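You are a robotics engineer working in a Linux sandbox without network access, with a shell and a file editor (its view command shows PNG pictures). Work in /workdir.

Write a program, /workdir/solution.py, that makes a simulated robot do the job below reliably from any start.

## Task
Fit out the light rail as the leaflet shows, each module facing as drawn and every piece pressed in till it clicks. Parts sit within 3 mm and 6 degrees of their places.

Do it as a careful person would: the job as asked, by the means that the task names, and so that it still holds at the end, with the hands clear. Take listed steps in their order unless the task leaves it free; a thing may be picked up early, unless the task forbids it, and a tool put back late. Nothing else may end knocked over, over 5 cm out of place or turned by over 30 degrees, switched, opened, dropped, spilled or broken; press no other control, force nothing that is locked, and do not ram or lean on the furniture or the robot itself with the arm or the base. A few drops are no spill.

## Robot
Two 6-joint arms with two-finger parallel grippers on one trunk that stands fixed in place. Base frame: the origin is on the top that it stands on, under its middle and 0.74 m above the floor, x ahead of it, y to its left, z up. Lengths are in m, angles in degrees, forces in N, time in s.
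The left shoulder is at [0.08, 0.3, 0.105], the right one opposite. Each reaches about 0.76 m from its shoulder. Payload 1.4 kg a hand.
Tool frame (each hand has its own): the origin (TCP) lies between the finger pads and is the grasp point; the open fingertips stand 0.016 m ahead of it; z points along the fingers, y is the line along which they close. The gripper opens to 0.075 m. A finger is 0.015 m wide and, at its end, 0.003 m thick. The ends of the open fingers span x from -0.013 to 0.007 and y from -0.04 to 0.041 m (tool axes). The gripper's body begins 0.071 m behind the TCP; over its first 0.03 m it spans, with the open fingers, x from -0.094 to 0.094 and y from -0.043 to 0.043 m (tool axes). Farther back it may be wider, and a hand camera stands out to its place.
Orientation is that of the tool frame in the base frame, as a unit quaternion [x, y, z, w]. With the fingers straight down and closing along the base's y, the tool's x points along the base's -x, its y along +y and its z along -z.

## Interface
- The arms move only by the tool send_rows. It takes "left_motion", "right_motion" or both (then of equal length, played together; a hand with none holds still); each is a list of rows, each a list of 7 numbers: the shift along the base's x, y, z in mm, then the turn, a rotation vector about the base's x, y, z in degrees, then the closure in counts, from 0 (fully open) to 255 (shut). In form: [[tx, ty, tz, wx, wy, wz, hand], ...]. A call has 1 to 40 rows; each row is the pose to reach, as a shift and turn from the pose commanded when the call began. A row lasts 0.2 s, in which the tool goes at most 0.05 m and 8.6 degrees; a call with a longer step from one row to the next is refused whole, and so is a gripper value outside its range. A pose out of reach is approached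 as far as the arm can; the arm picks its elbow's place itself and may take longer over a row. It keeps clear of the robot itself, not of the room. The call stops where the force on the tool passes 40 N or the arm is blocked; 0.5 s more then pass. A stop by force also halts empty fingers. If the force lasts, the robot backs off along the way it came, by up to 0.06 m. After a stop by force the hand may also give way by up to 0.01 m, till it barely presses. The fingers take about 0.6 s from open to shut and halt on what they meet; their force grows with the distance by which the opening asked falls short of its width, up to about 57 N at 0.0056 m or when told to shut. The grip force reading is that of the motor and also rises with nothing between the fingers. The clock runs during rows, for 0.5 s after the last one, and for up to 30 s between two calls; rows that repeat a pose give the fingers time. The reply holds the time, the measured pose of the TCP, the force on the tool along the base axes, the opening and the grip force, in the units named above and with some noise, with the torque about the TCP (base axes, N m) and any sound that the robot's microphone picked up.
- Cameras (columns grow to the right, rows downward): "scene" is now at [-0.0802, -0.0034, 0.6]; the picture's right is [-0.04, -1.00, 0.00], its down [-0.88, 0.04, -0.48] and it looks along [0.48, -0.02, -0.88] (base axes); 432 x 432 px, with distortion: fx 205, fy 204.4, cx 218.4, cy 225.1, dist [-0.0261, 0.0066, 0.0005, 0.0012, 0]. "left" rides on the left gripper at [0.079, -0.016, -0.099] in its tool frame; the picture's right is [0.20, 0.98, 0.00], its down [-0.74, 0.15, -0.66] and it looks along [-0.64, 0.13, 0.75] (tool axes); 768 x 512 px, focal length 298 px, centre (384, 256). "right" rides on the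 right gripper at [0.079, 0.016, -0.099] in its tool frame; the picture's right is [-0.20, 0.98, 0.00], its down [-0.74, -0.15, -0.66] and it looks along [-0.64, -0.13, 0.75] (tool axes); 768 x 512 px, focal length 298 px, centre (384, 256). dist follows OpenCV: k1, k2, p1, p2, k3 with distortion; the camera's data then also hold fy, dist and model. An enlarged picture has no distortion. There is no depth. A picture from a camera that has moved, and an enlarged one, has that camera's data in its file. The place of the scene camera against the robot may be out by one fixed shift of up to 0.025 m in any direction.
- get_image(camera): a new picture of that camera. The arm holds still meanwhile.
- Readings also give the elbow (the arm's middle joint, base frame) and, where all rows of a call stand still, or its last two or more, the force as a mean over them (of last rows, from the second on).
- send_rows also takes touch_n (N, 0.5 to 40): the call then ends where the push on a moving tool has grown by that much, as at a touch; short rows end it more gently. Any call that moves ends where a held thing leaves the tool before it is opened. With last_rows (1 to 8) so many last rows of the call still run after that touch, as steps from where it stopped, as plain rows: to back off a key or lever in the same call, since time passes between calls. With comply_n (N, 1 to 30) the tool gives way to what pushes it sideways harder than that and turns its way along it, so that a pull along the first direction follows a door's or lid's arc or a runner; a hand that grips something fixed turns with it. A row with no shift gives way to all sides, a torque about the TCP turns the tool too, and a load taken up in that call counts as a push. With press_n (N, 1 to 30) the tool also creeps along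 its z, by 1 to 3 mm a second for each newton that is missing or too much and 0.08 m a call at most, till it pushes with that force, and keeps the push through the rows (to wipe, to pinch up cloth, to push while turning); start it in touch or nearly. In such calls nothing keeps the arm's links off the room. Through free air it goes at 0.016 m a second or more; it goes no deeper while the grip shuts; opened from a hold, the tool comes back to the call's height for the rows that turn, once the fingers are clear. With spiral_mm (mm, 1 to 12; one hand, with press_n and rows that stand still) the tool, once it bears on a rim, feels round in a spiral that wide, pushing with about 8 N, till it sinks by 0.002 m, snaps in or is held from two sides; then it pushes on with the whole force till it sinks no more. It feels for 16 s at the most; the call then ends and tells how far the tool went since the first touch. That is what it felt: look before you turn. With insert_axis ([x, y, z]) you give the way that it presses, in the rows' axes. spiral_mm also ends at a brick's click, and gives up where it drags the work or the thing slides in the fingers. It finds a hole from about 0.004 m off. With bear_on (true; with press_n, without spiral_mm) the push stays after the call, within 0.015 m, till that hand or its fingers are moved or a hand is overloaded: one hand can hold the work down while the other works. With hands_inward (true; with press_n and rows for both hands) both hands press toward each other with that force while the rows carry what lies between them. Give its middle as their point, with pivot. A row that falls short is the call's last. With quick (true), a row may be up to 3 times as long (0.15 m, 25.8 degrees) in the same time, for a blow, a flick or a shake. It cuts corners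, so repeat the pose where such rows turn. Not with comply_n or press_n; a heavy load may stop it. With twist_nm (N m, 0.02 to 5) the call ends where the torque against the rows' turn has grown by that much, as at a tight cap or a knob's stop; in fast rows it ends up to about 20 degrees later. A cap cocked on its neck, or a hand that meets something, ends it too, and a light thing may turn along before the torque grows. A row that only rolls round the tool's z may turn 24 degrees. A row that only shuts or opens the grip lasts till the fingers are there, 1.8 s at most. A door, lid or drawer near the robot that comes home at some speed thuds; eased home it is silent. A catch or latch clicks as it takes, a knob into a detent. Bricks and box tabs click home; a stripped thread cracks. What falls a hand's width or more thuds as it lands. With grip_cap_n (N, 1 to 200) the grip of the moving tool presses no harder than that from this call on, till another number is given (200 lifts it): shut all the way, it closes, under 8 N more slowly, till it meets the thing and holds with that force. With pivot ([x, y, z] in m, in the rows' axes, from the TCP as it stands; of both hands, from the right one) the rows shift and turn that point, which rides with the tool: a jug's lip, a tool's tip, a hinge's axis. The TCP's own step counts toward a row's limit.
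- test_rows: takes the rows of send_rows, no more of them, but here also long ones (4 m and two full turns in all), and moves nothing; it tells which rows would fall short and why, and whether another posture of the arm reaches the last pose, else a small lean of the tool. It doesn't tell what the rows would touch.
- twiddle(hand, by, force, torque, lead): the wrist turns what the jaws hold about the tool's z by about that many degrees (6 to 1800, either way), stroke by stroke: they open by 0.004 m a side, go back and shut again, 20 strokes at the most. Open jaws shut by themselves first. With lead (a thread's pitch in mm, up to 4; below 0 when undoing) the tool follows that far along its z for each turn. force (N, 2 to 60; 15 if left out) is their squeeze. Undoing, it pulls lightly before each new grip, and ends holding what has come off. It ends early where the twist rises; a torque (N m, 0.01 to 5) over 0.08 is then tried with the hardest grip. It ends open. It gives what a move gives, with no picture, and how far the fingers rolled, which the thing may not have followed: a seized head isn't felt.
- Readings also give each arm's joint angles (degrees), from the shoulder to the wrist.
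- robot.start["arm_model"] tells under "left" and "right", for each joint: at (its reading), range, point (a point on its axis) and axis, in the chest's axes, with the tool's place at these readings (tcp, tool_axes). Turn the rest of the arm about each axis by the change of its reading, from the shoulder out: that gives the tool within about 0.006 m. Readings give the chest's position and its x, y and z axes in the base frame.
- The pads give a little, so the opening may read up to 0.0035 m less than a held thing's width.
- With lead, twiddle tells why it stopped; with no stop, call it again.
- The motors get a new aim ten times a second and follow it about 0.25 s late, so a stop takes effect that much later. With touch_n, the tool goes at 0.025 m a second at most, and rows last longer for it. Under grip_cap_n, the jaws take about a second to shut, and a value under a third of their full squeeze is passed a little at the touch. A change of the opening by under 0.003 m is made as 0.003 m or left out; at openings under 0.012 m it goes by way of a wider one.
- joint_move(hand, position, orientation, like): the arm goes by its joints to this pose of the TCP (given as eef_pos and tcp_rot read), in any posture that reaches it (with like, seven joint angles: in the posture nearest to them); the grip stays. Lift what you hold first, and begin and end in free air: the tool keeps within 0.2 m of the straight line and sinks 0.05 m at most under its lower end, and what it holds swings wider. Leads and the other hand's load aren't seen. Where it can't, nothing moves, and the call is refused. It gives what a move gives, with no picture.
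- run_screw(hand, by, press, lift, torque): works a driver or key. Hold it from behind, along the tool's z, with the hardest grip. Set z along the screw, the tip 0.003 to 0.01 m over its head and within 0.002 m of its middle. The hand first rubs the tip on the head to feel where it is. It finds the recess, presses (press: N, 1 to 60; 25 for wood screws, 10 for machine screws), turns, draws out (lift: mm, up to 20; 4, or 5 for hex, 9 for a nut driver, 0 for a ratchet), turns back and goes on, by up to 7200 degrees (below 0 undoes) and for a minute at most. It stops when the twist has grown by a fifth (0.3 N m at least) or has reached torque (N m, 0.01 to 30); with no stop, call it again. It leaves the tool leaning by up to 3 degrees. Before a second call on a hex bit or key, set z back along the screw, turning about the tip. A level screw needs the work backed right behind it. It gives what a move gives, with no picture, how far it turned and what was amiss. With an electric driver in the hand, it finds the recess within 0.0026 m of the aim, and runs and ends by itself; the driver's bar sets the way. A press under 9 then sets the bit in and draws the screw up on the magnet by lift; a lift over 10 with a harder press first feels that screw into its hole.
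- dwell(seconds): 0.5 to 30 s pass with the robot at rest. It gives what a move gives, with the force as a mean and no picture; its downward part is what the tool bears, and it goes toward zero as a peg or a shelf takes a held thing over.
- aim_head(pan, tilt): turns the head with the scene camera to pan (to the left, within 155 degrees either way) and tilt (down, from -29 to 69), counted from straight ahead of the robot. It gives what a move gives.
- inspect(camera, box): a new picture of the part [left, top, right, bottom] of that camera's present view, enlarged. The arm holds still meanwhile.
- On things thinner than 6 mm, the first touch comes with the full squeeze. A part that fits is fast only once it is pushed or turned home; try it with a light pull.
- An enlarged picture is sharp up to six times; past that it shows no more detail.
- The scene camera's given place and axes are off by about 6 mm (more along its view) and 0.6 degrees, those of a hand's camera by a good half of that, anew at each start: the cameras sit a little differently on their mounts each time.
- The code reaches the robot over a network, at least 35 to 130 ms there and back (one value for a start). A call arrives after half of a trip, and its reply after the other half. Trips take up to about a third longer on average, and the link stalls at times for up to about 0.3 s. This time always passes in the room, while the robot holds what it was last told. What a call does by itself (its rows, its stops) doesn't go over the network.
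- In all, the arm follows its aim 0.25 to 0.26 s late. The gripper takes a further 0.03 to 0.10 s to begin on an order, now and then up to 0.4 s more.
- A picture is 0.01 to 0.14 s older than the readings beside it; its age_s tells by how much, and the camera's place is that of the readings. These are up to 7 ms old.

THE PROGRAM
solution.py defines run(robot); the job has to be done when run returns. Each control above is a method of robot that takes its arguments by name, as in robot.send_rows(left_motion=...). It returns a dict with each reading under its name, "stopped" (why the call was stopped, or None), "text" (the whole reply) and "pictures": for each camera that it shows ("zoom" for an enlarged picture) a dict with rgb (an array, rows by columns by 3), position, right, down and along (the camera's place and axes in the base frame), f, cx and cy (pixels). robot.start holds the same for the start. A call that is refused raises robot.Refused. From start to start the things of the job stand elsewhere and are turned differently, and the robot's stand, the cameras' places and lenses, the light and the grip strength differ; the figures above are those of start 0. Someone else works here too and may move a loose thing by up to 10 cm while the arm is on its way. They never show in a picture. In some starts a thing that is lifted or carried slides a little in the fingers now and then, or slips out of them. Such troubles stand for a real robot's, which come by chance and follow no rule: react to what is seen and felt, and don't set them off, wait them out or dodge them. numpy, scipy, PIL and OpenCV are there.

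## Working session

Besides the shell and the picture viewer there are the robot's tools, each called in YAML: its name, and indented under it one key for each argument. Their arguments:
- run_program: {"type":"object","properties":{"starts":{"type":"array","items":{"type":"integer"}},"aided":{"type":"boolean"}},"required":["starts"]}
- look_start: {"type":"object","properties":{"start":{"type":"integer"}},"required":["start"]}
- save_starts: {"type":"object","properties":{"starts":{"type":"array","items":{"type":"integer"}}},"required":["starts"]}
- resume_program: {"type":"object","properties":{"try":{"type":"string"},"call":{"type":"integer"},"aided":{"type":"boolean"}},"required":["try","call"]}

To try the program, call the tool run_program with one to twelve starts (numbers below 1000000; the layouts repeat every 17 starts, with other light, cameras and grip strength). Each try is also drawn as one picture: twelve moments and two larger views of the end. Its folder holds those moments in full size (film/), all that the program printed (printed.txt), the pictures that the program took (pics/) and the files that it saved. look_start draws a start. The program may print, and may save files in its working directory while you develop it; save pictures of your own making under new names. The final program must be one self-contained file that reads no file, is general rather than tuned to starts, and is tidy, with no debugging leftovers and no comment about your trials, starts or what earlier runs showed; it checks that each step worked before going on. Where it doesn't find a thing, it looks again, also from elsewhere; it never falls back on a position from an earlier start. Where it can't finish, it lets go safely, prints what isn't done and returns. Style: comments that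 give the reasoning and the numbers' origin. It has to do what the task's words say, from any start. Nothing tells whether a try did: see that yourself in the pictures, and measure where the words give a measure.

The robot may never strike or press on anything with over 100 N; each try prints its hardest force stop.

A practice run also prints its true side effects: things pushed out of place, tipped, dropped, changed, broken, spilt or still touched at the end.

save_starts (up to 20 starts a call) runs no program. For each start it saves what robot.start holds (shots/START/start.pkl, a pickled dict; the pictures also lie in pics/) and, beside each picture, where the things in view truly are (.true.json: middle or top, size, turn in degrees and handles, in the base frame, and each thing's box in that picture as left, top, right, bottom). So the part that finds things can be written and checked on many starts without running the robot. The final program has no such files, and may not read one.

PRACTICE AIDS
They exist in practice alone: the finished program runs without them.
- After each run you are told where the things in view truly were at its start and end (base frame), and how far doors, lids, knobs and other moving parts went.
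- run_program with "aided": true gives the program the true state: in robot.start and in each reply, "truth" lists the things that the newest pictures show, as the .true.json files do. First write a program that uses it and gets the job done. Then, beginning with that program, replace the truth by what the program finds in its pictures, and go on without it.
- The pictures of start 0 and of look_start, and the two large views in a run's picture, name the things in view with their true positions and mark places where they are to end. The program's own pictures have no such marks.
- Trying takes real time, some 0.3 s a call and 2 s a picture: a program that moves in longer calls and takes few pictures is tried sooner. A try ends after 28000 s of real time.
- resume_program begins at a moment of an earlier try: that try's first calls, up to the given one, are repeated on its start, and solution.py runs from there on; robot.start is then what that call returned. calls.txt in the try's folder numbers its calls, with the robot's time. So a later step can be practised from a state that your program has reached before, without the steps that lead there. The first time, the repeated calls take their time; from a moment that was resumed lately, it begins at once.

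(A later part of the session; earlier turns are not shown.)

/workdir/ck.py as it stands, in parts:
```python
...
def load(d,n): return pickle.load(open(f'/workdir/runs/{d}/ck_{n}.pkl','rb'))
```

```bash
cd /workdir && cat src/k_world.py
```

```text
# ------------------------------------------------------------------ the world

def view_quality(P):
    """For points in a hand camera's frame: more the nearer they are, and nothing unless they are in
    the upper half of its picture. The fingers fill the lower half."""
    x, y, z = np.moveaxis(P, -1, 0)
    return ((abs(x) < 1.1 * z) & (y < -0.05 * z) & (y > -0.75 * z)) / np.maximum(z, 0.3)


class World:
    """The robot, the things, and what is known of where they are."""

    def __init__(self, robot):
        self.link, self.estimate = Link(robot), Estimate()
        self.head = Head(self.link, self.estimate)
        self.arms = [Arm(self.link, self.estimate, side) for side in SIDE]
        self.parts = [Part(*entry) for entry in BUILD]
        self.rail, self.leaflet = Rail(self.parts), Leaflet()
        self.bench, self.surveyed, self.draw = None, False, np.random.default_rng(0)

    def other(self, arm):
        return self.arms[arm is self.arms[0]]

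    def where(self, thing):
        if thing in self.rail.fitted():
            return self.rail.spot.T @ thing.in_rail
        return thing.spot.T if thing.spot else None

    def boxes(self, *but):
        return [box for thing in (*self.parts, self.rail, self.leaflet)
                if thing not in but and self.where(thing) is not None
                for box in thing.boxes(self.where(thing))]

    def held(self):
        """The part that is in a hand, if any. The arms take turns, so there is never a second."""
        return next((part for part in self.parts if isinstance(part.spot, Hold)), None)

    def missing(self):
        return [part for part in self.parts if self.where(part) is None]

    # -------------------------------------------------------------- moving about

    def go(self, arm, q):
        """Takes an arm to these joint angles by a clear way, with the other arm out of it."""
        if abs(q - arm.q).max() < 2:
            return
        if abs(q - arm.parked).max() > 0:
            self.park(self.other(arm))
        part = self.held()
        load = part.balls(part.spot.in_tool()) if part and part.spot.arm is arm else None
        corners = Room(self, arm, part).route(arm.q, q, arm.opening, load)
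        if corners is None:
            raise Setback(f"the {arm.side} arm has no clear way")
        arm.travel(corners)

    def park(self, *arms):
        for arm in arms:
            self.go(arm, arm.parked)

    def viewpoint(self, point, distance, facing=Z, cone=70):
        """The arm and the joint angles for a good view of a point from about this way, within so
        many degrees, and from that distance or as near as can be."""
        draw, best = self.draw, (None, None, np.inf)
        ways = unit(draw.normal(size=(6000, 3)) * cone / 70 + facing + 0.7 * Z * cone / 70)
        ways = ways[(ways[:, 2] > 0.45) & (ways @ facing > np.cos(np.radians(cone)))]
        far = distance * np.exp(draw.uniform(0, 1.2, len(ways)))
        right = unit(np.cross(ways, draw.normal(size=ways.shape)))
        # The fingers fill the lower half of the picture, so the point goes in the upper one.
        cameras = (pose(np.stack([right, np.cross(right, ways), -ways], -1), point + far[:, None] * ways)
                   @ pose(turn(0, -20)))
        hiding = [box for box in self.boxes() if box_distance(point, *box) > 0.006]
        for arm in self.arms:
            q = inverse(arm.foot, cameras @ inv(arm.mount))
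            costs = 2 * np.log(far / distance) - np.log(ways @ facing) + abs(q - arm.q).max(1) / 300
            costs += 0.5 * (not self.other(arm).is_parked)
            costs += draw.uniform(0, 0.3, len(q))          # so a second look is from elsewhere
            k = np.flatnonzero(arm.slack(q) > 4)
            k = k[np.argsort(costs[k])[:150]]
            if len(k):
                room = Room(self, arm)
                k = k[room.clearance(q[k], arm.opening) > 0.035]
            for n in k:
                # The robot is blanked out of pictures, so it mustn't be close behind the point either.
                sight_line = balls(line(point + 0.015 * Z - 0.15 * ways[n], cameras[n, :3, 3], 40), 0)
                near = point + 0.012 * CORNERS * [1, 1, 0.3] + 0.008 * facing
                if (costs[n] < best[2] and not behind(near, cameras[n, :3, 3], hiding).any() and
                        ball_distance(sight_line, np.vstack([room.balls, placed(arm.foot, FOOT_BALLS)])).min() > 0.01):
                    best = arm, q[n], costs[n]
        return best[:2]

    def view(self, *target):
        """A hand's picture of a point, or None."""
        arm, q = self.viewpoint(*target)
        if arm:
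            self.go(arm, q)
            return self.look(arm)

    # -------------------------------------------------------------- looking

    def masked(self, picture):
        """Blanks out the robot, with a margin for what is still unknown of the camera's place."""
        shift_doubt = self.estimate.cover[self.head.shift_errors, self.head.shift_errors].max() ** 0.5
        margin = 0.004 + shift_doubt * (picture.camera is self.head)
        picture.hide_balls(TRUNK_BALLS, margin)
        for arm in self.arms:
            body = arm.balls(arm.q, arm.opening)
            picture.hide_balls(body[(norm(body[:, :3] - picture.eye) > 0.21) | (picture.camera is not arm)], margin)
            picture.fill_box(picture.hidden, arm.foot, FOOT_PLATE + [margin, margin, 0])
        if self.rail.spot:
            T, half = self.rail.boxes(self.rail.spot.T)[0]
            for x in np.linspace(-0.9, 0.9, 10) * half[0]:
                picture.fill_box(picture.rail, T @ shift(x), half * [0.1, 1, 1] + 0.002)
        return picture

    def look(self, arm):
        return self.masked(arm.look())

    def sweep(self):
        return [self.masked(picture) for picture in self.head.sweep()]

    def sight(self, picture, thing, **options):
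        """A surprise may be due to a part's having shifted, and else to the arm's errors."""
        hiding = self.boxes(thing, *self.rail.fitted() if thing is self.rail else ())
        # An edge that lies close beside a held part's outline would be taken for that.
        hiding += [(part.spot.T, part.half + 0.002) for part in [self.held()] if part not in (None, thing)]
        changes = thing.spot.shifts() if thing in self.parts else [(thing.spot.index, 0)]
        if picture.camera in self.arms and isinstance(thing.spot, Spot):
            index, sigma = changes[-1]
            changes.append((np.r_[index, picture.camera.joint_errors], np.r_[sigma + 0 * index, [0.8] * 6]))
        return sight(self.estimate, picture, thing, hiding, changes, **options)

    def lose(self, part):
        part.last_seen, part.spot = part.spot.T[:3, 3], None
        part.sought = part.way_known = False

    def confirm(self, picture, part):
        """Looks whether a loose part lies as expected, or flipped if that may be."""
        first = part.spot.first
        for flip in FLIPS[:1 if part.way_known or part.is_cap else 4]:
            part.spot.first = first @ flip
            if self.sight(picture, part):
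                return
        self.lose(part)
        raise Setback(f"the {part.name} isn't where it was")

    def close_up(self, part, top, facing, cone):
        """An enlarged picture of a part from about this way, or None."""
        picture = self.view(apply(top, part.half * Z), 0.15, facing, cone) if facing[2] > -0.3 else None
        if picture:
            self.confirm(picture, part)
            return self.masked(picture.camera.look_at(part.spot.T[:3, 3], norm(part.half) + 0.008))

    def find_display(self, part):
        """Turns a module's frame to agree with what its top shows. Tells whether that was clear.
        If the face taken for its top is plain, the opposite one is looked at."""
        for _ in range(2):
            close = self.close_up(part, part.spot.T, part.spot.T[:3, 2], 50)
            if close is None:
                return False
            fits = [Fit([close], part, part.spot.T @ flip, variance(1, 1), self.boxes(part)) for flip in FLIPS]
            evidence = np.array([fit.count - fit.misses for fit in fits])
            trace(1, "ways", evidence, round(unit(apply(inv(part.spot.T), close.eye))[2], 2), round(norm(close.eye - part.spot.T[:3, 3]), 2))
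            part.spot.first = part.spot.first @ FLIPS[np.argmax(evidence)]
            if (evidence > evidence.max() - 20).sum() == 1:       # the top has some 60 edge points
                return True
        return False

    def find_ribs(self, part):
        """Turns a cap's frame so that the ribs are on its top. They are on one of two opposite
        faces, and are sought till they are seen, or else are on the one that isn't seen plain.
        Tells whether either face could be seen."""
        sides = [(flip, unit((part.spot.T @ flip)[:3, :3] @ (Z + s * X))) for flip in FLIPS[::2] for s in (-0.8, 0.8)]
        plain = None
        for flip, facing in sorted(sides, key=lambda side: -side[1][2]):
            close = None if flip is plain else self.close_up(part, part.spot.T @ flip, facing, 28)
            verdict = close and ribbed(close, part.spot.T @ flip, self.boxes(part))
            if verdict:
                part.spot.first = part.spot.first @ flip
                return True
            plain = plain if verdict is None else flip
        if plain is not None:
            part.spot.first = part.spot.first @ plain @ FLIPS[2]
        return plain is not None

    def confirm_around(self, picture, point, *but):
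        """Someone may have moved a part from nearby into the hand's way. That shows as bare bench
        where the part was."""
        for part in self.parts:
            if part not in but and isinstance(part.spot, Spot) and norm(part.spot.T[:3, 3] - point) < 0.2:
                P = apply(part.spot.T, 0.6 * part.half * CORNERS)
                bench = picture.read("bench", P)[~behind(P, picture.eye, self.boxes(part))]
                if np.nansum(bench) > 1.5:
                    self.confirm(picture, part)

    def refind(self, part):
        """Searches for a part that has been moved or has fallen."""
        part.sought, examined = True, []
        for point in self.suspects(part):
            if all(norm(point - other) > 0.025 for other in examined):
                examined.append(point)
                if self.examine(part, point):
                    return
        raise Setback(f"the {part.name} can't be found")

    def suspects(self, part):
        """Yields places where it may be: near where it was last, anywhere on the bench, on the rail,
        where it doesn't show as a patch, and where the head can't see."""
        def spotted(pictures):
            return [point for point, _ in patches(pictures, part, self.boxes(), self.bench)]

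        self.park(*self.arms)
        yield from spotted([self.masked(self.head.look_at(part.last_seen, 0.2))])
        self.park(*self.arms)
        pictures = self.sweep()
        yield from spotted(pictures)
        picture = self.view(part.last_seen * [1, 1, 0] + 0.04 * Z, 0.25)
        yield from spotted([picture] if picture else [])
        along = apply(self.rail.spot.T, line((-0.23, 0, 0.04), (0.23, 0, 0.04), 21))
        colour = on_grid(smoothed(from_above(pictures, part.colour, 0.035), 0.025), along)
        yield from along[np.argsort(norm(along - part.last_seen) - colour)][:21 if part.colour in NEUTRAL else 4]
        for views in self.lookouts(pictures):
            yield from spotted(views)

    def examine(self, part, point):
        """Looks from two sides whether a part is near a point, in whatever way it may lie there."""
        pictures, aside = [], 0.5 * turn(2, self.draw.uniform(0, 360)) @ X
        for facing in (unit(Z + aside), unit(Z - aside)):
            picture = self.view(point, 0.2, facing, 25) or self.view(point, 0.2)
            if picture:
                self.sight(picture, self.rail)
                pictures.append(self.masked(picture.camera.look_at(point, 0.07)))
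        fits = match_fallen(pictures, part, point, self.boxes()) if pictures else []
        trace(1, "examine", part.name, point, [(round(fit.share, 2), fit.count, fit.T[:3, 3] * 1000, round(np.degrees(np.arccos(fit.T[2, 2])))) for fit in fits])
        agreeing = sum(fit.count for fit in fits)
        if agreeing < max(60, 2.5 * sum(fit.misses for fit in fits)):
            return False
        T = max(fits, key=lambda fit: fit.count - fit.misses).T
        # Its height is less sure than its tilt, and away from other things it can only be on the bench.
        room, off = self.room_at(T), gap(part.laid_flat(T), T)
        level = norm(off[3:]) < np.radians(5) and norm(off[:3]) < (0.005 if room < 0.03 else 0.015)
        trace(1, "fallen", level, off)
        part.spot = Spot(self.estimate, part.laid_flat(T) if level else T, 10, 5, level)
        if room < -0.002 or not any([self.sight(picture, part, guess=fit.T, cover=variance(1.5, 2))
                                     for picture, fit in zip(pictures, fits)]):
            part.spot = None
        return part.spot is not None

    def room_at(self, T):
        """How far a pose's origin is from the nearest known thing."""
        return min(box_distance(T[:3, 3], *box) for box in self.boxes())

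    def lookouts(self, pictures):
        """Yields views from high up, first those that show the most of what the pictures don't.
        The hands stay above the leaflet's top, so these are safe before anything is known."""
        points = GRID[::4, ::4][(self.bench * (REACH < 0.75))[::4, ::4] > 0] + 0.015 * Z
        choices = [(arm, q) for arm in self.arms for q in self.high_postures(arm, range(-140, 61, 40), (-100, 0, 100))]
        wanted = np.ones(len(points))

        def gain(arm, q):
            camera = forward(arm.foot, q) @ arm.mount
            clear = ~behind(points, camera[:3, 3], self.boxes())
            return (wanted * clear * view_quality(apply(inv(camera), points))).sum()

        for _ in range(min(len(choices), 10)):
            board = self.leaflet.boxes(self.leaflet.spot.T) if self.leaflet.spot else []
            for picture in pictures:
                shown = np.isfinite(picture.read("bench", points[:, None] + 0.02 * CORNERS[::2])).all(1)
                wanted[shown & ~behind(points, picture.eye, board)] *= 0.1
            arm, q = choices.pop(np.argmax([gain(*choice) for choice in choices]))
            self.go(arm, q)
            pictures = [self.look(arm)]
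            yield pictures

    def high_postures(self, arm, swings, rolls):
        """The parked posture, swung and rolled by these angles, where there is room for that."""
        q = np.array([arm.parked + [swing * SIDE[arm.side], 0, 0, 0, 0, roll] for swing in swings for roll in rolls])
        return q[Room(self, arm).clearance(q, FULL_OPENING) > 0.015]

    def survey(self):
        """Finds the leaflet, the rail and the parts."""
        # The arms hide other parts of the bench once they are up. They rise within their own
        # planes and draw back as they do, so they meet nothing.
        pictures = self.sweep()
        for arm in self.arms:
            arm.travel([np.r_[arm.q[0], arm.parked[1:]], arm.parked])
        pictures += self.sweep()
        self.bench = bench_map(pictures)
        for views in itertools.chain([pictures], self.lookouts(pictures)):
            if not self.leaflet.spot:
                self.find_leaflet(views)
            if not self.rail.spot:
                self.find_rail(views)
            if self.leaflet.spot and self.rail.spot:
                break
        if not self.rail.spot:
            raise Setback("the rail can't be found")
        for picture in pictures if self.leaflet.spot else []:
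            self.sight(picture, self.leaflet, frame=Leaflet.board)
        self.find_parts(pictures)
        self.calibrate()
        for views in self.lookouts(pictures) if self.missing() else []:
            self.find_parts(views)
            if not self.missing():
                break
        self.find_arrow()
        self.surveyed = True

    def find_leaflet(self, pictures):
        T = guess_leaflet(pictures)
        if T is not None:
            self.leaflet.spot = Spot(self.estimate, flat(*T[:2, 3], heading(T[:3, 0])), 25, 4)

    def find_rail(self, pictures):
        T = guess_rail(pictures, self.rail, self.bench, self.boxes())
        if T is None:
            return
        self.rail.spot = Spot(self.estimate, flat(*T[:2, 3], heading(T[:3, 0])), 50, 3)
        shown = [likeness(picture, visible_edges(self.rail, T, picture, self.boxes(self.rail)), T[None])[1][0]
                 for picture in pictures]
        best = pictures[np.argmax(shown)]
        if not self.sight(best, self.rail, guess=T, cover=variance([4, 3, 4], [1, 0.7, 0.7])):
            self.rail.spot = None

    def calibrate(self):
        """Each hand looks at the rail from high up, which shows its joints' errors, and then at the
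        leaflet if the arm's links come near that."""
        for arm in self.arms:
            high = self.high_postures(arm, range(-130, 31, 10), range(-105, 106, 15))
            eyes = inv(forward(arm.foot, high) @ arm.mount)
            targets = [(self.rail, np.eye(4), line(-0.21 * X, 0.21 * X, 15))]
            if self.leaflet.spot and norm(self.leaflet.spot.T[:3, 3] - arm.foot[:3, 3]) < 0.45:
                targets.append((self.leaflet, Leaflet.board, self.leaflet.edges(None).table()["at"]))
            tried, mount_known = np.zeros(len(high)), False
            for thing, frame, points in targets:
                shown, sightings = view_quality(apply(eyes, apply(thing.spot.T, points))).sum(1), []
                while sum(sightings) < 2 and len(sightings) < 4:
                    q = high[np.argmax(shown * (1 - tried))]
                    tried = np.maximum(tried, ramp(abs(high - q).max(1), 100, 0) * 0.7)
                    self.go(arm, q)
                    mount_known = mount_known or arm.sight_fingers()
                    sightings.append(self.sight(self.look(arm), thing, frame=frame))
                    trace(2 if sightings[-1] else 1, "calibrate", arm.side, thing.name, q, sightings)

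    def find_arrow(self):
        """Turns the rail's frame so that the yellow arrow is where that frame has it. It is on one
        of two places, and is sought till it is seen, or else is on the one that isn't seen bare."""
        warmth = {}
        for distance, way in itertools.product((0.2, 0.13, 0.3), (0, 180)):
            value = self.wall_warmth(pose(turn(2, way)), distance)
            if value is not None:
                warmth[way] = value
            trace(1, "arrow", warmth)
            # The label reads over 0.7 and the bare wall under 0.15.
            labelled, bare = max(warmth.values(), default=0) > 0.5, min(warmth.values(), default=1) < 0.2
            if labelled or (bare and way == 180 and len(warmth) == 1):
                break
        if not warmth:
            raise Setback("the rail's arrow can't be seen")
        if warmth.get(180, 0.25) > warmth.get(0, 0.25):
            self.rail.spot.first = self.rail.spot.first @ pose(turn(2, 180))

    def wall_warmth(self, way, distance):
        """How warm the wall's colour is where the label would be with the rail turned this way: near
        1 for the label, and near 0 for the bare wall, which mirrors the bench. None if it isn't seen."""
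        middle = way @ pose(t=LABEL.mean(0))
        T = self.rail.spot.T @ middle
        picture = self.view(T[:3, 3], distance, -T[:3, 1])
        if not picture or not self.sight(picture, self.rail, frame=pose(t=middle[:3, 3])):
            return None
        P = apply(self.rail.spot.T @ middle, np.mgrid[-4:5, :1, -1:2].reshape(3, -1).T * [0.0035, 0, 0.003])
        close = self.masked(picture.camera.look_at(P.mean(0), 0.04))
        values = close.read("warm", P)[~behind(P, close.eye, self.boxes(self.rail))]
        return np.nanmean(values) if np.isfinite(values).sum() > 12 else None

    def find_parts(self, pictures):
        """Looks closely at patches that may be missing parts. Those of neutral colours come last,
        and the best matches are taken first."""
        for picture in pictures:
            picture.T = picture.model(self.estimate.x)
        closer = []
        for neutral in (False, True):
            matches = []
            for part in {part.colour: part for part in self.missing() if (part.colour in NEUTRAL) == neutral}.values():
                for point, picture in patches(pictures, part, self.boxes(), self.bench):
                    close = next((close for at, close in closer if norm(at - point) < 0.02), None)
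                    if close is None:
                        close = self.masked(picture.camera.look_at(point, 0.07))
                        closer.append((point, close))
                    matches.append((*match_lying(close, part, point, self.boxes()), close, part.colour))
            trace(2, "matches", [(round(m[0], 2), m[3], m[1] is not None and m[1][:2, 3].round(2).tolist()) for m in matches])
            for quality, T, close, colour in sorted(matches, key=lambda match: -match[0]):
                part = next((part for part in self.missing() if part.colour == colour), None)
                if part and quality > 0.3 and self.room_at(T) > 0.005:
                    part.spot = Spot(self.estimate, T)
                    if not self.sight(close, part, cover=variance(3, 3)):
                        part.spot = None
```

```bash
cd /workdir && cat src/l_job.py
```

```text
# ------------------------------------------------------------------ the job

ATTEMPTS = 30                 # carries and setbacks for one part; a cap needs up to four carries


class Job:
    """The steps of the work. Each checks its result and raises a Setback if that is amiss."""

    def __init__(self, world):
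        self.world = world
        self.pushes_left = 2      # of the leaflet: its middle then ends within 4 cm and 18 degrees

    def persist(self, step, done, attempts):
        """Repeats a step till its aim is reached, and tells whether it is."""
        for _ in range(attempts):
            if done():
                break
            try:
                step()
            except (Setback, np.linalg.LinAlgError) as setback:
                print(f"Setback: {setback}")
                self.recover()
        return done()

    def fit(self, part):
        return self.persist(lambda: self.advance(part), lambda: part.in_rail is not None, ATTEMPTS)

    def finish(self):
        """Lays down what is still in a hand, and takes both arms clear of everything."""
        world = self.world

        def lay_down():
            move = self.aside(world.held())
            self.attempt(self.put_down, move, move.goal)

        if not self.persist(lay_down, lambda: not world.held(), 5):
            print(f"The {world.held().name} is still in a hand: there was no safe place to let go of it.")
        for arm in world.arms if world.bench is not None else []:
            self.persist(lambda: world.park(arm), lambda: arm.is_parked, 3)

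    def advance(self, part):
        """One carry: of the part, of one that is in its way, or of what is still in a hand."""
        world = self.world
        held = world.held()
        if not held:
            # Any part that has gone astray may lie in the way, so each gets one search at once.
            for lost in world.missing():
                if lost is part or not lost.sought:
                    world.refind(lost)
            move = self.choose(part)
            trace(1, "PLAN", move.part.name, move.arm.side, move.seats, round(move.cost, 1), "tilt", tilt(move.part.spot.T @ move.grasp), tilt(move.goal @ move.grasp), "elbow", inverse(move.arm.foot, np.array([move.part.spot.T, move.goal]) @ move.grasp)[:, 2].round(), "spare", (Room(world, move.arm, move.part).clearance(inverse(move.arm.foot, np.array([move.part.spot.T, move.goal]) @ move.grasp), move.opening, bench=False) * 1000).round())
            self.attempt(self.take, move, move.part.spot.T)
            held = move.part
        move = (held is part and Planner(world, held).plan()) or self.aside(held)
        trace(1, "HELD", move.seats, round(move.cost, 1), move.goal[:3, 3] * 1000, tilt(move.goal @ move.grasp))
        self.attempt(self.insert if move.seats else self.put_down, move, move.goal)

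    @staticmethod
    def attempt(step, move, where):
        """A step stays on the part's list, so that the next plan is another one, if it fails or if it
        only serves to get a look at the part."""
        move.part.failures.append((move.arm.side, where @ move.grasp))
        step(move)
        if move.part.way_known:
            move.part.failures.pop()

    def choose(self, part):
        """The next move for a part; or for a loose one, if there is no way without moving that."""
        world = self.world
        if not part.way_known:
            part.way_known = world.find_ribs(part) if part.is_cap else world.find_display(part)
        move = Planner(world, part).plan()
        if move:
            return move
        seat = (world.rail.spot.T @ part.seat())[:3, 3]
        loose = [other for other in world.parts if other.spot and other is not part]
        loose.sort(key=lambda other: min(norm(other.spot.T[:3, 3] - at) for at in (seat, part.spot.T[:3, 3])))
        for others in ([*loose[:1]], loose[1:2], loose[:2], loose[:3]):
            if others and Planner(world, part, *others).plan():
                return self.aside(others[0])
        if self.pushes_left and Planner(world, part, world.leaflet, *loose[:3]).plan():
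            self.push_leaflet()
            return self.choose(part)
        world.lose(part)            # it may have been seen wrongly
        raise Setback("no grasp leads to its seat")

    def push_leaflet(self):
        """With shut fingers, low on the board, pushes back the end that is nearest to an arm. Such a
        stand turns about a point 0.1 m beyond its middle, here by 9 degrees for 45 mm at the fingers."""
        world, leaflet, before = self.world, self.world.leaflet, self.world.leaflet.spot.T
        arm, end = min(itertools.product(world.arms, (-1, 1)),
                       key=lambda pair: norm(apply(before, pair[1] * BOARD_HALF * X) - pair[0].foot[:3, 3]))
        after = before @ shift(-0.1 * end) @ pose(turn(2, 9 * end)) @ shift(0.1 * end)
        turns = np.array([turn(0, lean) @ turn(2, roll) @ DOWN for lean in (0, 15, 30) for roll in range(0, 360, 30)])
        touching = pose(turns, BOARD_FOOT + 0.13 * leaflet.up + 0.18 * end * X) @ shift(z=-TIP)
        starts = before @ shift(y=-0.035) @ touching
        q, last = inverse(arm.foot, starts), inverse(arm.foot, after @ touching)
        k = np.flatnonzero(np.minimum(arm.slack(q), arm.slack(last)) > 5)
        spare = Room(world, arm).clearance(q[k], 0) if len(k) else np.zeros(1)
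        trace(1, "push", arm.side, k, spare * 1000)
        if spare.max() < 0.005:
            raise Setback("the leaflet is in the way and can't be reached")
        k = k[np.argmax(spare)]
        arm.grip(0)
        world.go(arm, q[k])
        self.pushes_left -= 1
        leaflet.spot = Spot(world.estimate, after, 10, 3)
        arm.glide(after @ touching[k], mm=4, learn=False)
        arm.withdraw(starts[k])
        world.sight(world.look(arm), leaflet, frame=Leaflet.board)
        world.park(arm)
        world.sight(world.masked(world.head.look_at(after[:3, 3], 0.25)), leaflet, frame=Leaflet.board)
        trace(1, "pushed", gap(before, after), gap(before, leaflet.spot.T))

    def aside(self, part):
        move = Planner(self.world, part).aside()
        if not move:
            raise Setback(f"the {part.name} can't be moved aside")
        return move

    def take(self, move):
        """Comes to the part in three stages, with a look at each, shuts the fingers and lifts it."""
        world, arm, part = self.world, move.arm, move.part
        arm.grip(move.opening)
        world.go(arm, arm.solve(hover(part.spot.T @ move.grasp)))
        world.estimate.loosen(part.spot.index, spread(1, 1)[part.spot.free])
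        picture = world.look(arm)
        world.confirm(picture, part)
        world.confirm_around(picture, part.spot.T[:3, 3], part)
        target = part.spot.T @ move.grasp
        if arm.slack(inverse(arm.foot, target)) < 0:
            raise Setback("seen from close by, that grasp is out of reach")
        arm.glide(target + (hover(target) - target) / 2)
        world.confirm(world.look(arm), part)
        arm.glide(part.spot.T @ move.grasp)
        for tolerance in (0.0013, 0.0015, 0.002, 0.0025, 0.003, 0.003):
            world.sight(world.look(arm), part)
            miss = (arm.tool - part.spot.T @ move.grasp)[:3, 3]
            trace(1, "take", miss * 1000)
            # A stretched arm is less exact, and its slanted fingers have more of the part to hold.
            if norm(miss * [0.6, 0.6, 1]) < tolerance + 0.002 * ramp(arm.q[2], 60, 30):
                break
            arm.poise(part.spot.T @ move.grasp)
        else:
            raise Setback("the fingers don't get round it")
        arm.grip(0)
        trace(1, "grip", arm.opening, arm.reading("grasp_force"))
        # The pads give, so the opening reads a little less than the width.
        if not -0.004 < arm.opening - move.width < 0.002:
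            arm.grip(move.opening)
            raise Setback("the fingers didn't close on it")
        part.spot = Hold(arm, part)
        arm.withdraw(hover(arm.tool))
        self.check_hold(arm, part)

    def check_hold(self, arm, part):
        """Sees how the part sits in the fingers, and gives the picture."""
        picture = self.world.look(arm)
        before = part.spot.in_tool()  #DEV
        if not self.world.sight(picture, part):
            raise Setback("it isn't seen in the fingers")
        trace(1 if norm(gap(before, part.spot.in_tool())[:3]) > 0.001 else 2, "hold", gap(before, part.spot.in_tool()))
        return picture

    def put_down(self, move):
        """Lowers the part till the bench bears it, lets go and looks how it has come to lie."""
        world, arm, part = self.world, move.arm, move.part
        world.go(arm, arm.solve(hover(move.goal @ move.grasp)))
        picture = world.look(arm)
        world.sight(picture, part)
        world.confirm_around(picture, move.goal[:3, 3])
        goal = move.goal @ inv(part.spot.in_tool())
        arm.glide(shift(z=0.006) @ goal)
        # The bench's height is known to some 3 mm; so much too low presses with 3 N at the most.
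        arm.glide(shift(z=-0.003) @ goal, mm=3, learn=False)
        left = arm.tool[2, 3] - goal[2, 3]
        if left > 0.002:
            arm.glide(shift(z=-0.003 - min(left, 0.006)) @ goal, mm=3, learn=False)
        trace(1, "put", left * 1000, gap(pose(t=goal[:3, 3]), pose(t=arm.tool[:3, 3])))
        arm.relax()
        T = part.laid_flat(part.spot.T)
        arm.grip(move.opening)
        part.spot = Spot(world.estimate, T, 4, 4)
        arm.withdraw(hover(arm.tool))
        world.confirm(world.look(arm), part)

    def insert(self, move):
        """Brings the part into its slot, presses it till it snaps in, and lets go."""
        world, arm, part = self.world, move.arm, move.part
        seat = inv(world.rail.spot.T) @ move.goal
        world.go(arm, arm.solve(self.above(part, seat, HOVER)))
        picture = self.check_hold(arm, part)
        if not world.sight(picture, world.rail, frame=part.seat()):
            raise Setback("the rail isn't seen")
        world.confirm_around(picture, move.goal[:3, 3])
        for _ in range(3):
            arm.glide(self.above(part, seat, 0.036))
            if norm(self.miss(part, seat)[:2]) < 0.002:
                break
        world.link.clicked = False
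        self.enter(part, seat)
        # The catches give at 12 to 25 N. The force grows slowly, to 32 N at the most, so that the
        # part snaps in with no more than it needs. The jolt of that may stop the arm.
        with contextlib.suppress(Setback):
            for _ in range(7):
                if not world.link.clicked:
                    arm.push(part.spot.in_tool()[:3, 3], 4)
                    trace(1, "press", world.link.clicked, arm.reading("ft_force"), gap(world.rail.spot.T @ seat, part.spot.T))
        arm.relax()
        if not world.link.clicked:
            raise Setback("it didn't snap in")
        arm.grip(move.width + SEAT_SPARE)
        part.spot, part.in_rail = None, seat
        arm.withdraw(hover(arm.tool, True))

    def enter(self, part, seat):
        """Lines the part up just over the walls, which are 9 mm high, and sets it on its slot's
        catches. From 1.5 mm off along the rail it would stand on a divider instead, so if the arm
        strays on the way down, the part is lifted again and aimed a little to the other side."""
        arm, aim = part.spot.arm, seat
        for allowed in (0.001, 0.0011, 0.0012, 0.0013):
            arm.glide(self.above(part, aim, 0.013))
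            for tolerance in np.linspace(0.0007, 0.0013, 7):
                arm.poise(self.above(part, aim, 0.0115))
                off = self.miss(part, aim)
                if max(abs(off[:2]) + part.half[1::-1] * abs(off[5])) < tolerance:       # at its corners
                    break
            arm.sink(self.above(part, aim, 0.0035))
            arm.push(part.spot.in_tool()[:3, 3], 4)
            off = self.miss(part, seat)
            trace(1, "entry", off, gap(seat, aim))
            if self.world.link.clicked or (off[2] < 0.0078 and abs(off[0]) < allowed):
                return
            arm.relax()
            aim = seat @ shift(np.clip(gap(seat, aim)[0] - 0.4 * off[0], -0.002, 0.002))
        raise Setback("it didn't enter its slot")

    def above(self, part, seat, height):
        """The tool's pose with which a held part is so high over a pose in the rail."""
        return shift(z=height) @ self.world.rail.spot.T @ seat @ inv(part.spot.in_tool())

    def miss(self, part, seat):
        """Looks how far a held part is from a pose in the rail. Close by, little of the rail may show."""
        self.world.sight(self.check_hold(part.spot.arm, part), self.world.rail, frame=part.seat())
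        off = gap(self.world.rail.spot.T @ seat, part.spot.T)
        trace(1, "miss", off)
        if part.spot.doubtful:
            raise Setback("it has slid in the fingers")
        return off

    def recover(self):
        """Notes what has left the fingers, and brings each hand clear of the things."""
        part = self.world.held()
        if part and part.spot.arm.opening < 2 * part.half.min() - 0.005:
            self.world.lose(part)
        elif part:
            part.spot.upset = True
        for arm in self.world.arms:
            if arm.tool[2, 3] < 0.065:
                with contextlib.suppress(Setback):
                    arm.relax()
                    arm.withdraw(hover(arm.tool, True))


def run(robot):
    world = World(robot)
    job = Job(world)
    if job.persist(world.survey, lambda: world.surveyed, 3):
        for part in world.parts:
            if not job.fit(part):           # the later parts mustn't go in before it
                break
    job.finish()
    left = [part.name for part in world.parts if part.in_rail is None]
    print("Not fitted: " + ", ".join(left) + "." if left else "All eight parts have snapped into the rail.")
```

```bash
cd /workdir && cat src/e_arm.py && export OMP_NUM_THREADS=1 && time python evholds.py
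```

```text
# ------------------------------------------------------------------ driving an arm
# A joint is a spring with friction: it stays behind its command by a dead band, and beyond that
# presses in proportion to the distance. Both figures are measured from commands and readings.

PLAY = np.array([0.25, 0.65, 0.52, 0.40, 0.30, 0.40])      # degrees, half the dead band
STIFFNESS = np.array([80, 80, 80, 10, 10, 10])             # N m per radian
BACKLASH = np.array([0.08, 0.03, 0.03, 0.05, 0.08, 0.06])  # degrees, from one look to the next
PARKED = np.array([50.0, -8, 68, 80, 0, 0])                # the hand is then above the leaflet's top


def lead(way):
    """How far commands have to be ahead for the joints to move this way."""
    return PLAY * np.clip(way / 0.03, -1, 1)


class Setback(Exception):
    """A step didn't go as planned."""


class Link:
    """The robot's controls, and the newest of its readings."""

    def __init__(self, robot):
        self.robot, self.readings, self.clicked = robot, dict(robot.start), False

    def call(self, control, **arguments):
        try:
            reply = getattr(self.robot, control)(**arguments)
        except self.robot.Refused as refusal:
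            raise Setback(f"{control} was refused: {refusal}") from None
        self.readings.update(reply)
        self.clicked |= "snap" in reply["text"] or "click" in reply["text"]
        trace(1 if "heard" in reply["text"] else 9, [l for l in reply["text"].split("\n") if "heard" in l])
        return reply


class Arm:
    """Poses and joint angles here are the true ones as far as they are known. The robot's own
    readings and commands differ from them by the errors of the joints and of the foot."""

    def __init__(self, link, estimate, side):
        self.link, self.estimate, self.side = link, estimate, side
        self.lens = link.readings["pictures"][side]
        self.mount = inv(self.read_pose) @ Picture(self.lens).T
        # The wrist's readings are the worst. The first guesses are the give of the arm under its
        # own weight, measured by sightings of the bench. A turn of the foot is the same as an
        # error of the swing. The figures for the camera's mount are the stated ones.
        self.joint_errors = estimate.add([0.8, 1.0, 1.2, 2.5, 2.5, 3.0], [0, 0.6, 0, 0.5, 0, 0])
        self.foot_errors = estimate.add(spread([5, 5, 2.5], [0.6, 0.6, 0.01]), spread([0, 0, -3], [-0.2, -0.9, 0]))
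        self.mount_errors = estimate.add(spread([2, 2, 3.5], 0.3))
        self.errors = np.r_[self.joint_errors, self.foot_errors]
        self.aim, self.asked = self.read_pose, FULL_OPENING      # as last commanded
        self.last_looked, self.parked = self.q, PARKED * [SIDE[side], 1, 1, 1, 1, 1]

    def reading(self, name):
        return self.link.readings[f"{self.side}_{name}"]

    @property
    def read_pose(self):
        return pose(Rotation.from_quat(self.reading("tcp_rot")).as_matrix(), self.reading("eef_pos"))

    @property
    def opening(self):
        return self.reading("gripper_width")

    def angles(self, given):
        """The joint angles for a tool pose as the robot gives or takes it."""
        return inverse(FEET[self.side], given, 0) + self.estimate.x[self.joint_errors]

    def given(self, q):
        """The reverse of that, within the robot's limits."""
        return forward(FEET[self.side], np.clip(q - self.estimate.x[self.joint_errors], LOWEST, HIGHEST))

    def solve(self, T):
        """The joint angles that bring the tool to these poses, or as near as the elbow allows."""
        return inverse(self.foot, T, LOWEST[2] + 1 + self.estimate.x[self.joint_errors[2]])

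    def slack(self, q):
        """Degrees left to the nearest joint limit."""
        q = q - self.estimate.x[self.joint_errors]
        return np.nan_to_num(np.minimum(q - LOWEST, HIGHEST - q).min(-1), nan=-99)

    @property
    def q(self):
        return self.angles(self.read_pose)

    @property
    def is_parked(self):
        return abs(self.q - self.parked).max() < 2

    @property
    def sent(self):
        return self.angles(self.aim)

    @property
    def foot(self):
        return FEET[self.side] @ nudge(self.estimate.x[self.foot_errors])

    @property
    def tool(self):
        return forward(self.foot, self.q)

    def model(self):
        """The tool's pose at the present reading, as a function of the filter's unknowns."""
        read = inverse(FEET[self.side], self.read_pose, 0)
        return lambda x: forward(FEET[self.side] @ nudge(x[self.foot_errors]), read + x[self.joint_errors])

    def balls(self, q, opening):
        frames = arm_frames(self.foot, q)
        shapes = [*LINK_BALLS, np.vstack(hand_balls(self.side, opening)), FOOT_BALLS]
        return np.vstack([placed(T, some) for T, some in zip([*frames[:3], frames[-1], self.foot], shapes)])

    def look(self, box=None):
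        """A picture of the hand's camera, whose pose is a function of the filter's unknowns."""
        if box is None:
            data = self.link.call("get_image", camera=self.side)["pictures"][self.side]
        else:
            data = self.link.call("inspect", camera=self.side, box=box)["pictures"]["zoom"]
        # The joints' errors change: by the gears' backlash with any move, and by about 0.2 degrees
        # with the posture over a long one.
        travel = abs(self.q - self.last_looked).max()
        self.estimate.loosen(self.joint_errors, BACKLASH + 0.2 * np.sqrt(min(travel / 40, 1)))
        self.last_looked, tool = self.q, self.model()
        picture = Picture(data)
        picture.camera, picture.index = self, np.r_[self.errors, self.mount_errors]
        picture.model = lambda x: tool(x) @ self.mount @ nudge(x[self.mount_errors])
        picture.T = picture.model(self.estimate.x)
        picture.hide_hand(self.tool, self.opening)
        return picture

    def sight_fingers(self):
        """Learns from the fingers in its picture how the camera sits. Tells whether they showed."""
        picture = Picture(self.link.call("get_image", camera=self.side)["pictures"][self.side])
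        picture.T, fingers, cover = self.mount, Fingers(self.opening), variance(3, 0.3)
        fit = Fit([picture], fingers, search(picture, fingers, np.eye(4), cover, [], on_bench=False), cover, [])
        trace(1, "fingers", round(fit.share, 2), gap(np.eye(4), fit.T))
        return fit.share > 0.8 and self.estimate.update(
            lambda x: inv(self.mount @ nudge(x[self.mount_errors])), self.mount_errors,
            inv(self.mount) @ fit.T, fit.cover + variance(0.4, 0.1))

    def look_at(self, point, radius):
        """An enlarged picture round a point, from where the hand is."""
        seen = apply(inv(self.tool @ self.mount), point)
        size = np.array(self.lens["rgb"].shape[1::-1])
        half = size * np.clip(self.lens["f"] * radius / seen[2] / size[1], 1 / 12, 1 / 2)
        middle = np.clip(size / 2 + self.lens["f"] * seen[:2] / seen[2], half, size - half)
        return self.look(np.r_[middle - half, middle + half].round().astype(int).tolist())

    def send(self, path):
        """Commands these joint angles, one row each, or more where a row couldn't go so far."""
        path = np.vstack([self.sent, path])
        moves = gap(self.given(path[:-1]), self.given(path[1:]))
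        counts = 1 + np.maximum(norm(moves[:, :3]) / 0.045, np.degrees(norm(moves[:, 3:])) / 7.5).astype(int)
        poses = self.given(np.vstack([np.linspace(a, b, n + 1)[1:] for a, b, n in zip(path, path[1:], counts)]))
        closure = round(255 * (1 - self.asked / FULL_OPENING))
        while len(poses):
            turns = Rotation.from_matrix(poses[:40, :3, :3] @ self.aim[:3, :3].T).as_rotvec(degrees=True)
            n = np.argmax(np.r_[norm(turns) > 130, True])       # rotation vectors wrap at 180
            rows = [[*map(float, 1000 * (T[:3, 3] - self.aim[:3, 3])), *map(float, w), closure]
                    for T, w in zip(poses[:n], turns)]
            reply = self.link.call("send_rows", **{self.side + "_motion": rows})
            self.aim, poses = poses[n - 1], poses[n:]
            if reply["stopped"] or "out of reach" in reply["text"]:
                self.link.call("dwell", seconds=0.5)       # it comes to rest about where it is commanded
                self.aim = self.read_pose
                raise Setback(f"the {self.side} arm stopped: {reply['stopped'] or 'out of reach'}")
        # With the elbow nearly straight, the joints creep on for longer than a call waits.
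        for _ in range(3 if self.q[2] < 42 else 0):
            before = self.q
            self.link.call("dwell", seconds=0.5)
            if abs(self.q - before).max() < 0.5:
                break

    def learn(self, q):
        """Commands are relative, so a miss in free air (from sag, or from a stop that has shifted
        the command) is made up for by taking the last command to lie that way, too. Friction
        causes misses as well, so only a part is taken, of 5 mm and 0.8 degrees at the most."""
        miss = gap(forward(self.foot, q), self.tool)
        trace(2, "learn", miss, list((self.q - q).round(2)))
        excess = max(1, norm(miss[:3]) / 0.005, np.degrees(norm(miss[3:])) / 0.8)
        self.aim = self.aim @ nudge(0.6 * miss / excess)

    def travel(self, corners, mm=32, degrees=6):
        """Goes on straight lines in joint space through the corners, by so much a row."""
        fine = np.vstack([np.linspace(a, b, 40) for a, b in zip([self.q, *corners], corners)])
        T = forward(self.foot, fine)
        moves = gap(T[:-1], T[1:])
        cost = np.max([norm(moves[:, :3]) * 1000 / mm, np.degrees(norm(moves[:, 3:])) / degrees,
                       abs(np.diff(fine, axis=0)).max(1) / (1.5 * degrees)], 0)
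        way = np.r_[0, np.cumsum(cost + 1e-9)]
        # Half steps at both ends keep a held part from being jerked.
        marks = np.cumsum(np.r_[0.5, np.ones(int(way[-1])), 0.5])
        path = np.array([np.interp(marks * way[-1] / marks[-1], way, joint) for joint in fine.T]).T
        self.send([*path, path[-1] + 0.7 * lead(path[-1] - path[-2])])
        miss = gap(forward(self.foot, path[-1]), self.tool)
        if norm(miss[:3]) > 0.015:          # more than friction explains, so the command has shifted
            trace(1, "RESYNC", miss)
            self.aim = self.aim @ nudge(miss)

    def glide(self, T, mm=10, learn=True):
        """Goes straight to a tool pose, after taking up the joints' play."""
        move = gap(self.tool, T)
        n = 2 + int(max(norm(move[:3]) * 1000 / mm, np.degrees(norm(move[3:])) / 4))
        path = self.solve(self.tool @ nudge(np.linspace(0 * move, move, n)))
        self.send([*path, path[-1]] + lead(path[-1] - path[0]))
        if learn:
            self.learn(path[-1])

    def withdraw(self, T):
        self.glide(T, mm=14, learn=False)

    def descent(self, T):
        """The ways that the joints turn as the tool goes down from this pose. The shoulder, whose
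        play is a centimetre of height when the arm is stretched, always counts as sinking."""
        q, lower = self.solve(np.array([T, shift(z=-0.01) @ T]))
        return np.where((lower - q > -0.01) | (np.arange(6) == 1), 1.0, -1.0)

    def poise(self, T):
        """Comes to a tool pose close by with each joint's play taken up as for going down from it."""
        q, way = self.solve(T), self.descent(T)
        back, ahead = q + lead(-way) - 0.25 * way, q + lead(way)
        self.send([back, back, q, ahead, ahead])
        self.learn(q)

    def sink(self, T):
        """Goes on from there, down to a tool pose. Only the three pitch joints turn for that. The
        others' commands go back to the middle of their play, or they would creep on sideways."""
        pitching = np.array([0, 1, 1, 1, 0, 0])
        start = self.sent - lead(self.descent(self.tool)) * (1 - pitching)
        self.send(np.linspace(start, start + (self.solve(T) - self.q) * pitching, 8))

    def push(self, point, force):
        """Pushes straight down with a point, given in the tool's frame, by so much more than now.
        Each joint is given its own share; under a lower pose the soft wrist would walk sideways."""
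        heights = apply(forward(self.foot, [self.q, *(self.q + 0.01 * np.eye(6))]), [point])[:, 0, 2]
        torques = force * (heights[0] - heights[1:]) / np.radians(0.01)
        # Under load the links give, by about 0.01 degrees a newton, which the readings don't show.
        self.estimate.loosen(self.joint_errors, 0.02 * force)
        self.send(self.sent + np.outer([0.25, 0.5, 0.75, 1], np.degrees(torques / STIFFNESS)))

    def relax(self):
        """Brings the command back to where the arm is, so that it presses on nothing."""
        self.send(np.linspace(self.sent, self.q, 3 + int(abs(self.q - self.sent).max() / 2))[1:])

    def grip(self, width):
        """Sets the opening; zero is the full squeeze."""
        if width != self.asked:
            self.asked = width
            self.send([self.sent] * 2)
/041_start94 451 bench NO(0.0 0.0 0.0|0) (-0.1 -0.1 -0.0|-1)
043_start120 473 seat (0.3 0.3 0.0|0) (0.3 0.3 0.0|1) (0.4 0.3 0.0|-0) NO(0.4 0.3 0.0|-0) NO(0.4 0.3 0.0|-0) NO(0.4 0.3 0.0|-0)
043_start122 381 bench NO(0.0 0.0 0.0|0) (0.3 -0.1 0.0|1)
044_start127 390 seat (0.1 0.0 0.0|1) (0.1 -0.1 0.0|-1) (0.1 -0.1 0.0|1) (0.1 -0.1 0.0|1) (0.1 -0.1 0.1|-1) (0.1 -0.1 0.1|-1) (0.1 -0.1 0.1|-1) (0.1 -0.1 0.1|0) (0.2 0.3 0.1|-11)
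044_start127 457 bench (-0.1 -0.4 0.0|-0) NO(-0.1 -0.4 0.0|0)
044_start128 376 bench NO(0.0 0.0 0.0|-0) (0.4 -0.3 0.0|-1)
138 holds 59 long; tilt error at the end pct [ 0.6  0.9 11.3] turn [0.  0.1 0.2] shift x [0.2 0.4 0.6] unseen 7
real	0m21.034s
user	0m20.192s
sys	0m0.706s
```

```bash
cd /workdir && cat vholds.py dbg2.py ed.py
```

```text
# python vholds.py out run:call ... : the edges at the pose before the sighting
exec(open('/workdir/dev.py').read())
ims=[]
for a in sys.argv[2:]:
    run,call=a.split(':');r=[r for r in pickle.load(open(f'/workdir/holds/{run}.pkl','rb')) if r['call']==int(call)][0]
    p=Picture({**r['data'],'rgb':cv2.imdecode(r['data']['rgb'],1)});sh=p.hidden.shape
    p.hidden,p.rail=[np.unpackbits(r[k]).reshape(sh).astype(np.float32) for k in('hidden','rail')];p.T=r['cam']
    part=Part('c','dark',0);part.spot=Hold.__new__(Hold);T=r['tool']@r['before']
    e=visible_edges(part,T,p,r['boxes']);uv,ac,inv_,found=find_edges(p,e,T,4)
    k=3;im=(255*(bgr(p)/255.)**0.6).astype(np.uint8);im=cv2.resize(im,None,fx=k,fy=k,interpolation=cv2.INTER_CUBIC)
    px=lambda u:tuple(((u+.5)*k-.5).round().astype(int).tolist());P=p.pixels(apply(T,e['at']))
    for u,v,i,f in zip(P,uv,inv_,found):
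        cv2.circle(im,px(u),2,(0,255,255) if f else (255,200,0) if i else (128,128,128),-1)
        if f: cv2.circle(im,px(v),2,(0,255,0),-1)
    c=(P.mean(0)*k).astype(int);ims.append(im[c[1]-190:c[1]+190,c[0]-210:c[0]+210])
ims+=[ims[0]*0]*(-len(ims)%3)
cv2.imwrite('/workdir/v/%s.png'%sys.argv[1],np.vstack([np.hstack(ims[i:i+3]) for i in range(0,len(ims),3)]))
# python dbg2.py out RUN call,call,.. : held part's edges before (yellow) and after (green found / blue missed) the sighting
exec(open('/workdir/dev.py').read());exec(open('/workdir/exp.py').read())
LEVEL=int(os.environ.get('L',0));OUT=sys.stdout;T0=time.time();checkpoint(None,'')
ims=[];d='/workdir/runs/'+sys.argv[2];calls=list(map(int,sys.argv[3].split(',')))
ck=max(c for c in [int(f.split('_')[-1][:-4]) for f in glob.glob(d+'/ck_*')] if c<calls[0])
fake=Fake(d,calls[-1]+1);old=World.sight
def s(self,picture,thing,**o):
    held=fake.k in calls and isinstance(thing.spot,Hold)
    if held: before=thing.spot.in_tool()
    r=old(self,picture,thing,**o)
    if held:
        T=thing.spot.T;T0_=T@inv(thing.spot.in_tool())@before;print(fake.k,r,fmt(gap(before,thing.spot.in_tool())))
        e=visible_edges(thing,T,picture,self.boxes(thing));uv,ac,inv_,found=find_edges(picture,e,T,1.5)
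        k=4;im=(255*(bgr(picture)/255.)**0.6).astype(np.uint8);im[picture.hidden>0]=im[picture.hidden>0]//4*3+np.uint8([0,20,20]);im=cv2.resize(im,None,fx=k,fy=k,interpolation=cv2.INTER_CUBIC)
        px=lambda u:tuple(((u+.5)*k-.5).round().astype(int).tolist())
        for u in picture.pixels(apply(T0_,e['at'])): cv2.circle(im,px(u),2,(0,255,255),-1)
        P=picture.pixels(apply(T,e['at']))
        for u,i,f in zip(P,inv_,found): cv2.circle(im,px(u),3,(0,255,0) if f else (255,200,0) if i else (128,128,128),-1)
        c=(P.mean(0)*k).astype(int);ims.append(im[c[1]-260:c[1]+260,c[0]-300:c[0]+300])
    return r
World.sight=s
w=pickle.load(open(f'{d}/ck_{ck}.pkl','rb'));w.link.robot=Recorder(fake);w.link.robot.n=ck;fake.k=ck
try: go_on(w)
except Diverged as e: print(e)
ims+=[ims[0]*0]*(len(ims)%2)
cv2.imwrite('/workdir/v/%s.png'%sys.argv[1],np.vstack([np.hstack(ims[i:i+2]) for i in range(0,len(ims),2)]))
def sub(f,a,b,n=1):
    f=f if '/' in f or f.endswith('.py') else [x for x in __import__('glob').glob('/workdir/src/%s_*.py'%f)][0]
    s=open(f).read()
    assert s.count(a)>=1,(f,a)
    if n==1: assert s.count(a)==1,(f,a,s.count(a))
    open(f,'w').write(s.replace(a,b))
def between(f,a,b,new):
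    f=[x for x in __import__('glob').glob('/workdir/src/%s_*.py'%f)][0]
    s=open(f).read()
    assert s.count(a)==1,(f,a,s.count(a))
    i=s.index(a);j=s.index(b,i+1) if b else len(s)
    open(f,'w').write(s[:i]+new+s[j:])
```

```bash
cd /workdir && export OMP_NUM_THREADS=1 && python - <<'E'
import pickle
rows=pickle.load(open('holds/043_start120.pkl','rb'))
print([(r['call'],r['hold']) for r in rows])
for n in ['041_start94','043_start122','044_start127','044_start128']:
    print(n,[(r['call']) for r in pickle.load(open(f'holds/{n}.pkl','rb'))])
E
ls holds
```

```text
[(394, 1), (397, 1), (418, 2), (420, 2), (422, 2), (425, 2), (427, 2), (429, 2), (432, 2), (453, 3), (456, 3), (473, 4), (476, 4), (478, 4), (481, 4), (483, 4), (486, 4)]
041_start94 [330, 332, 348, 377, 379, 395, 398, 414, 416, 418, 421, 423, 425, 428, 451, 454, 470, 472, 474, 477, 479, 482]
043_start122 [327, 329, 345, 347, 349, 352, 354, 356, 358, 361, 381, 384, 401, 403, 405, 408, 410, 412, 414, 417]
044_start127 [350, 352, 368, 370, 390, 393, 395, 397, 400, 402, 404, 407, 418, 439, 441, 457, 459, 474, 476, 478, 481, 484]
044_start128 [376, 378, 394, 396, 398, 400, 403, 405, 408, 436, 438, 454, 458, 474, 476, 478, 481, 483, 486]
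041_start85.pkl
041_start86.pkl
041_start94.pkl
041_start98.pkl
042_start104.pkl
042_start106.pkl
042_start108.pkl
042_start114.pkl
042_start116.pkl
042_start117.pkl
043_start119.pkl
043_start120.pkl
043_start121.pkl
043_start122.pkl
043_start123.pkl
043_start124.pkl
044_start125.pkl
044_start126.pkl
044_start127.pkl
044_start128.pkl
044_start129.pkl
044_start130.pkl
046_start131.pkl
046_start132.pkl
046_start133.pkl
046_start134.pkl
046_start135.pkl
046_start136.pkl
046_start137.pkl
046_start138.pkl
```

```bash
cd /workdir && export OMP_NUM_THREADS=1 && python vholds.py uns_a 043_start120:478 043_start120:481 041_start94:451 043_start122:381 044_start127:459 044_start128:376
```

```text
(no output)
```

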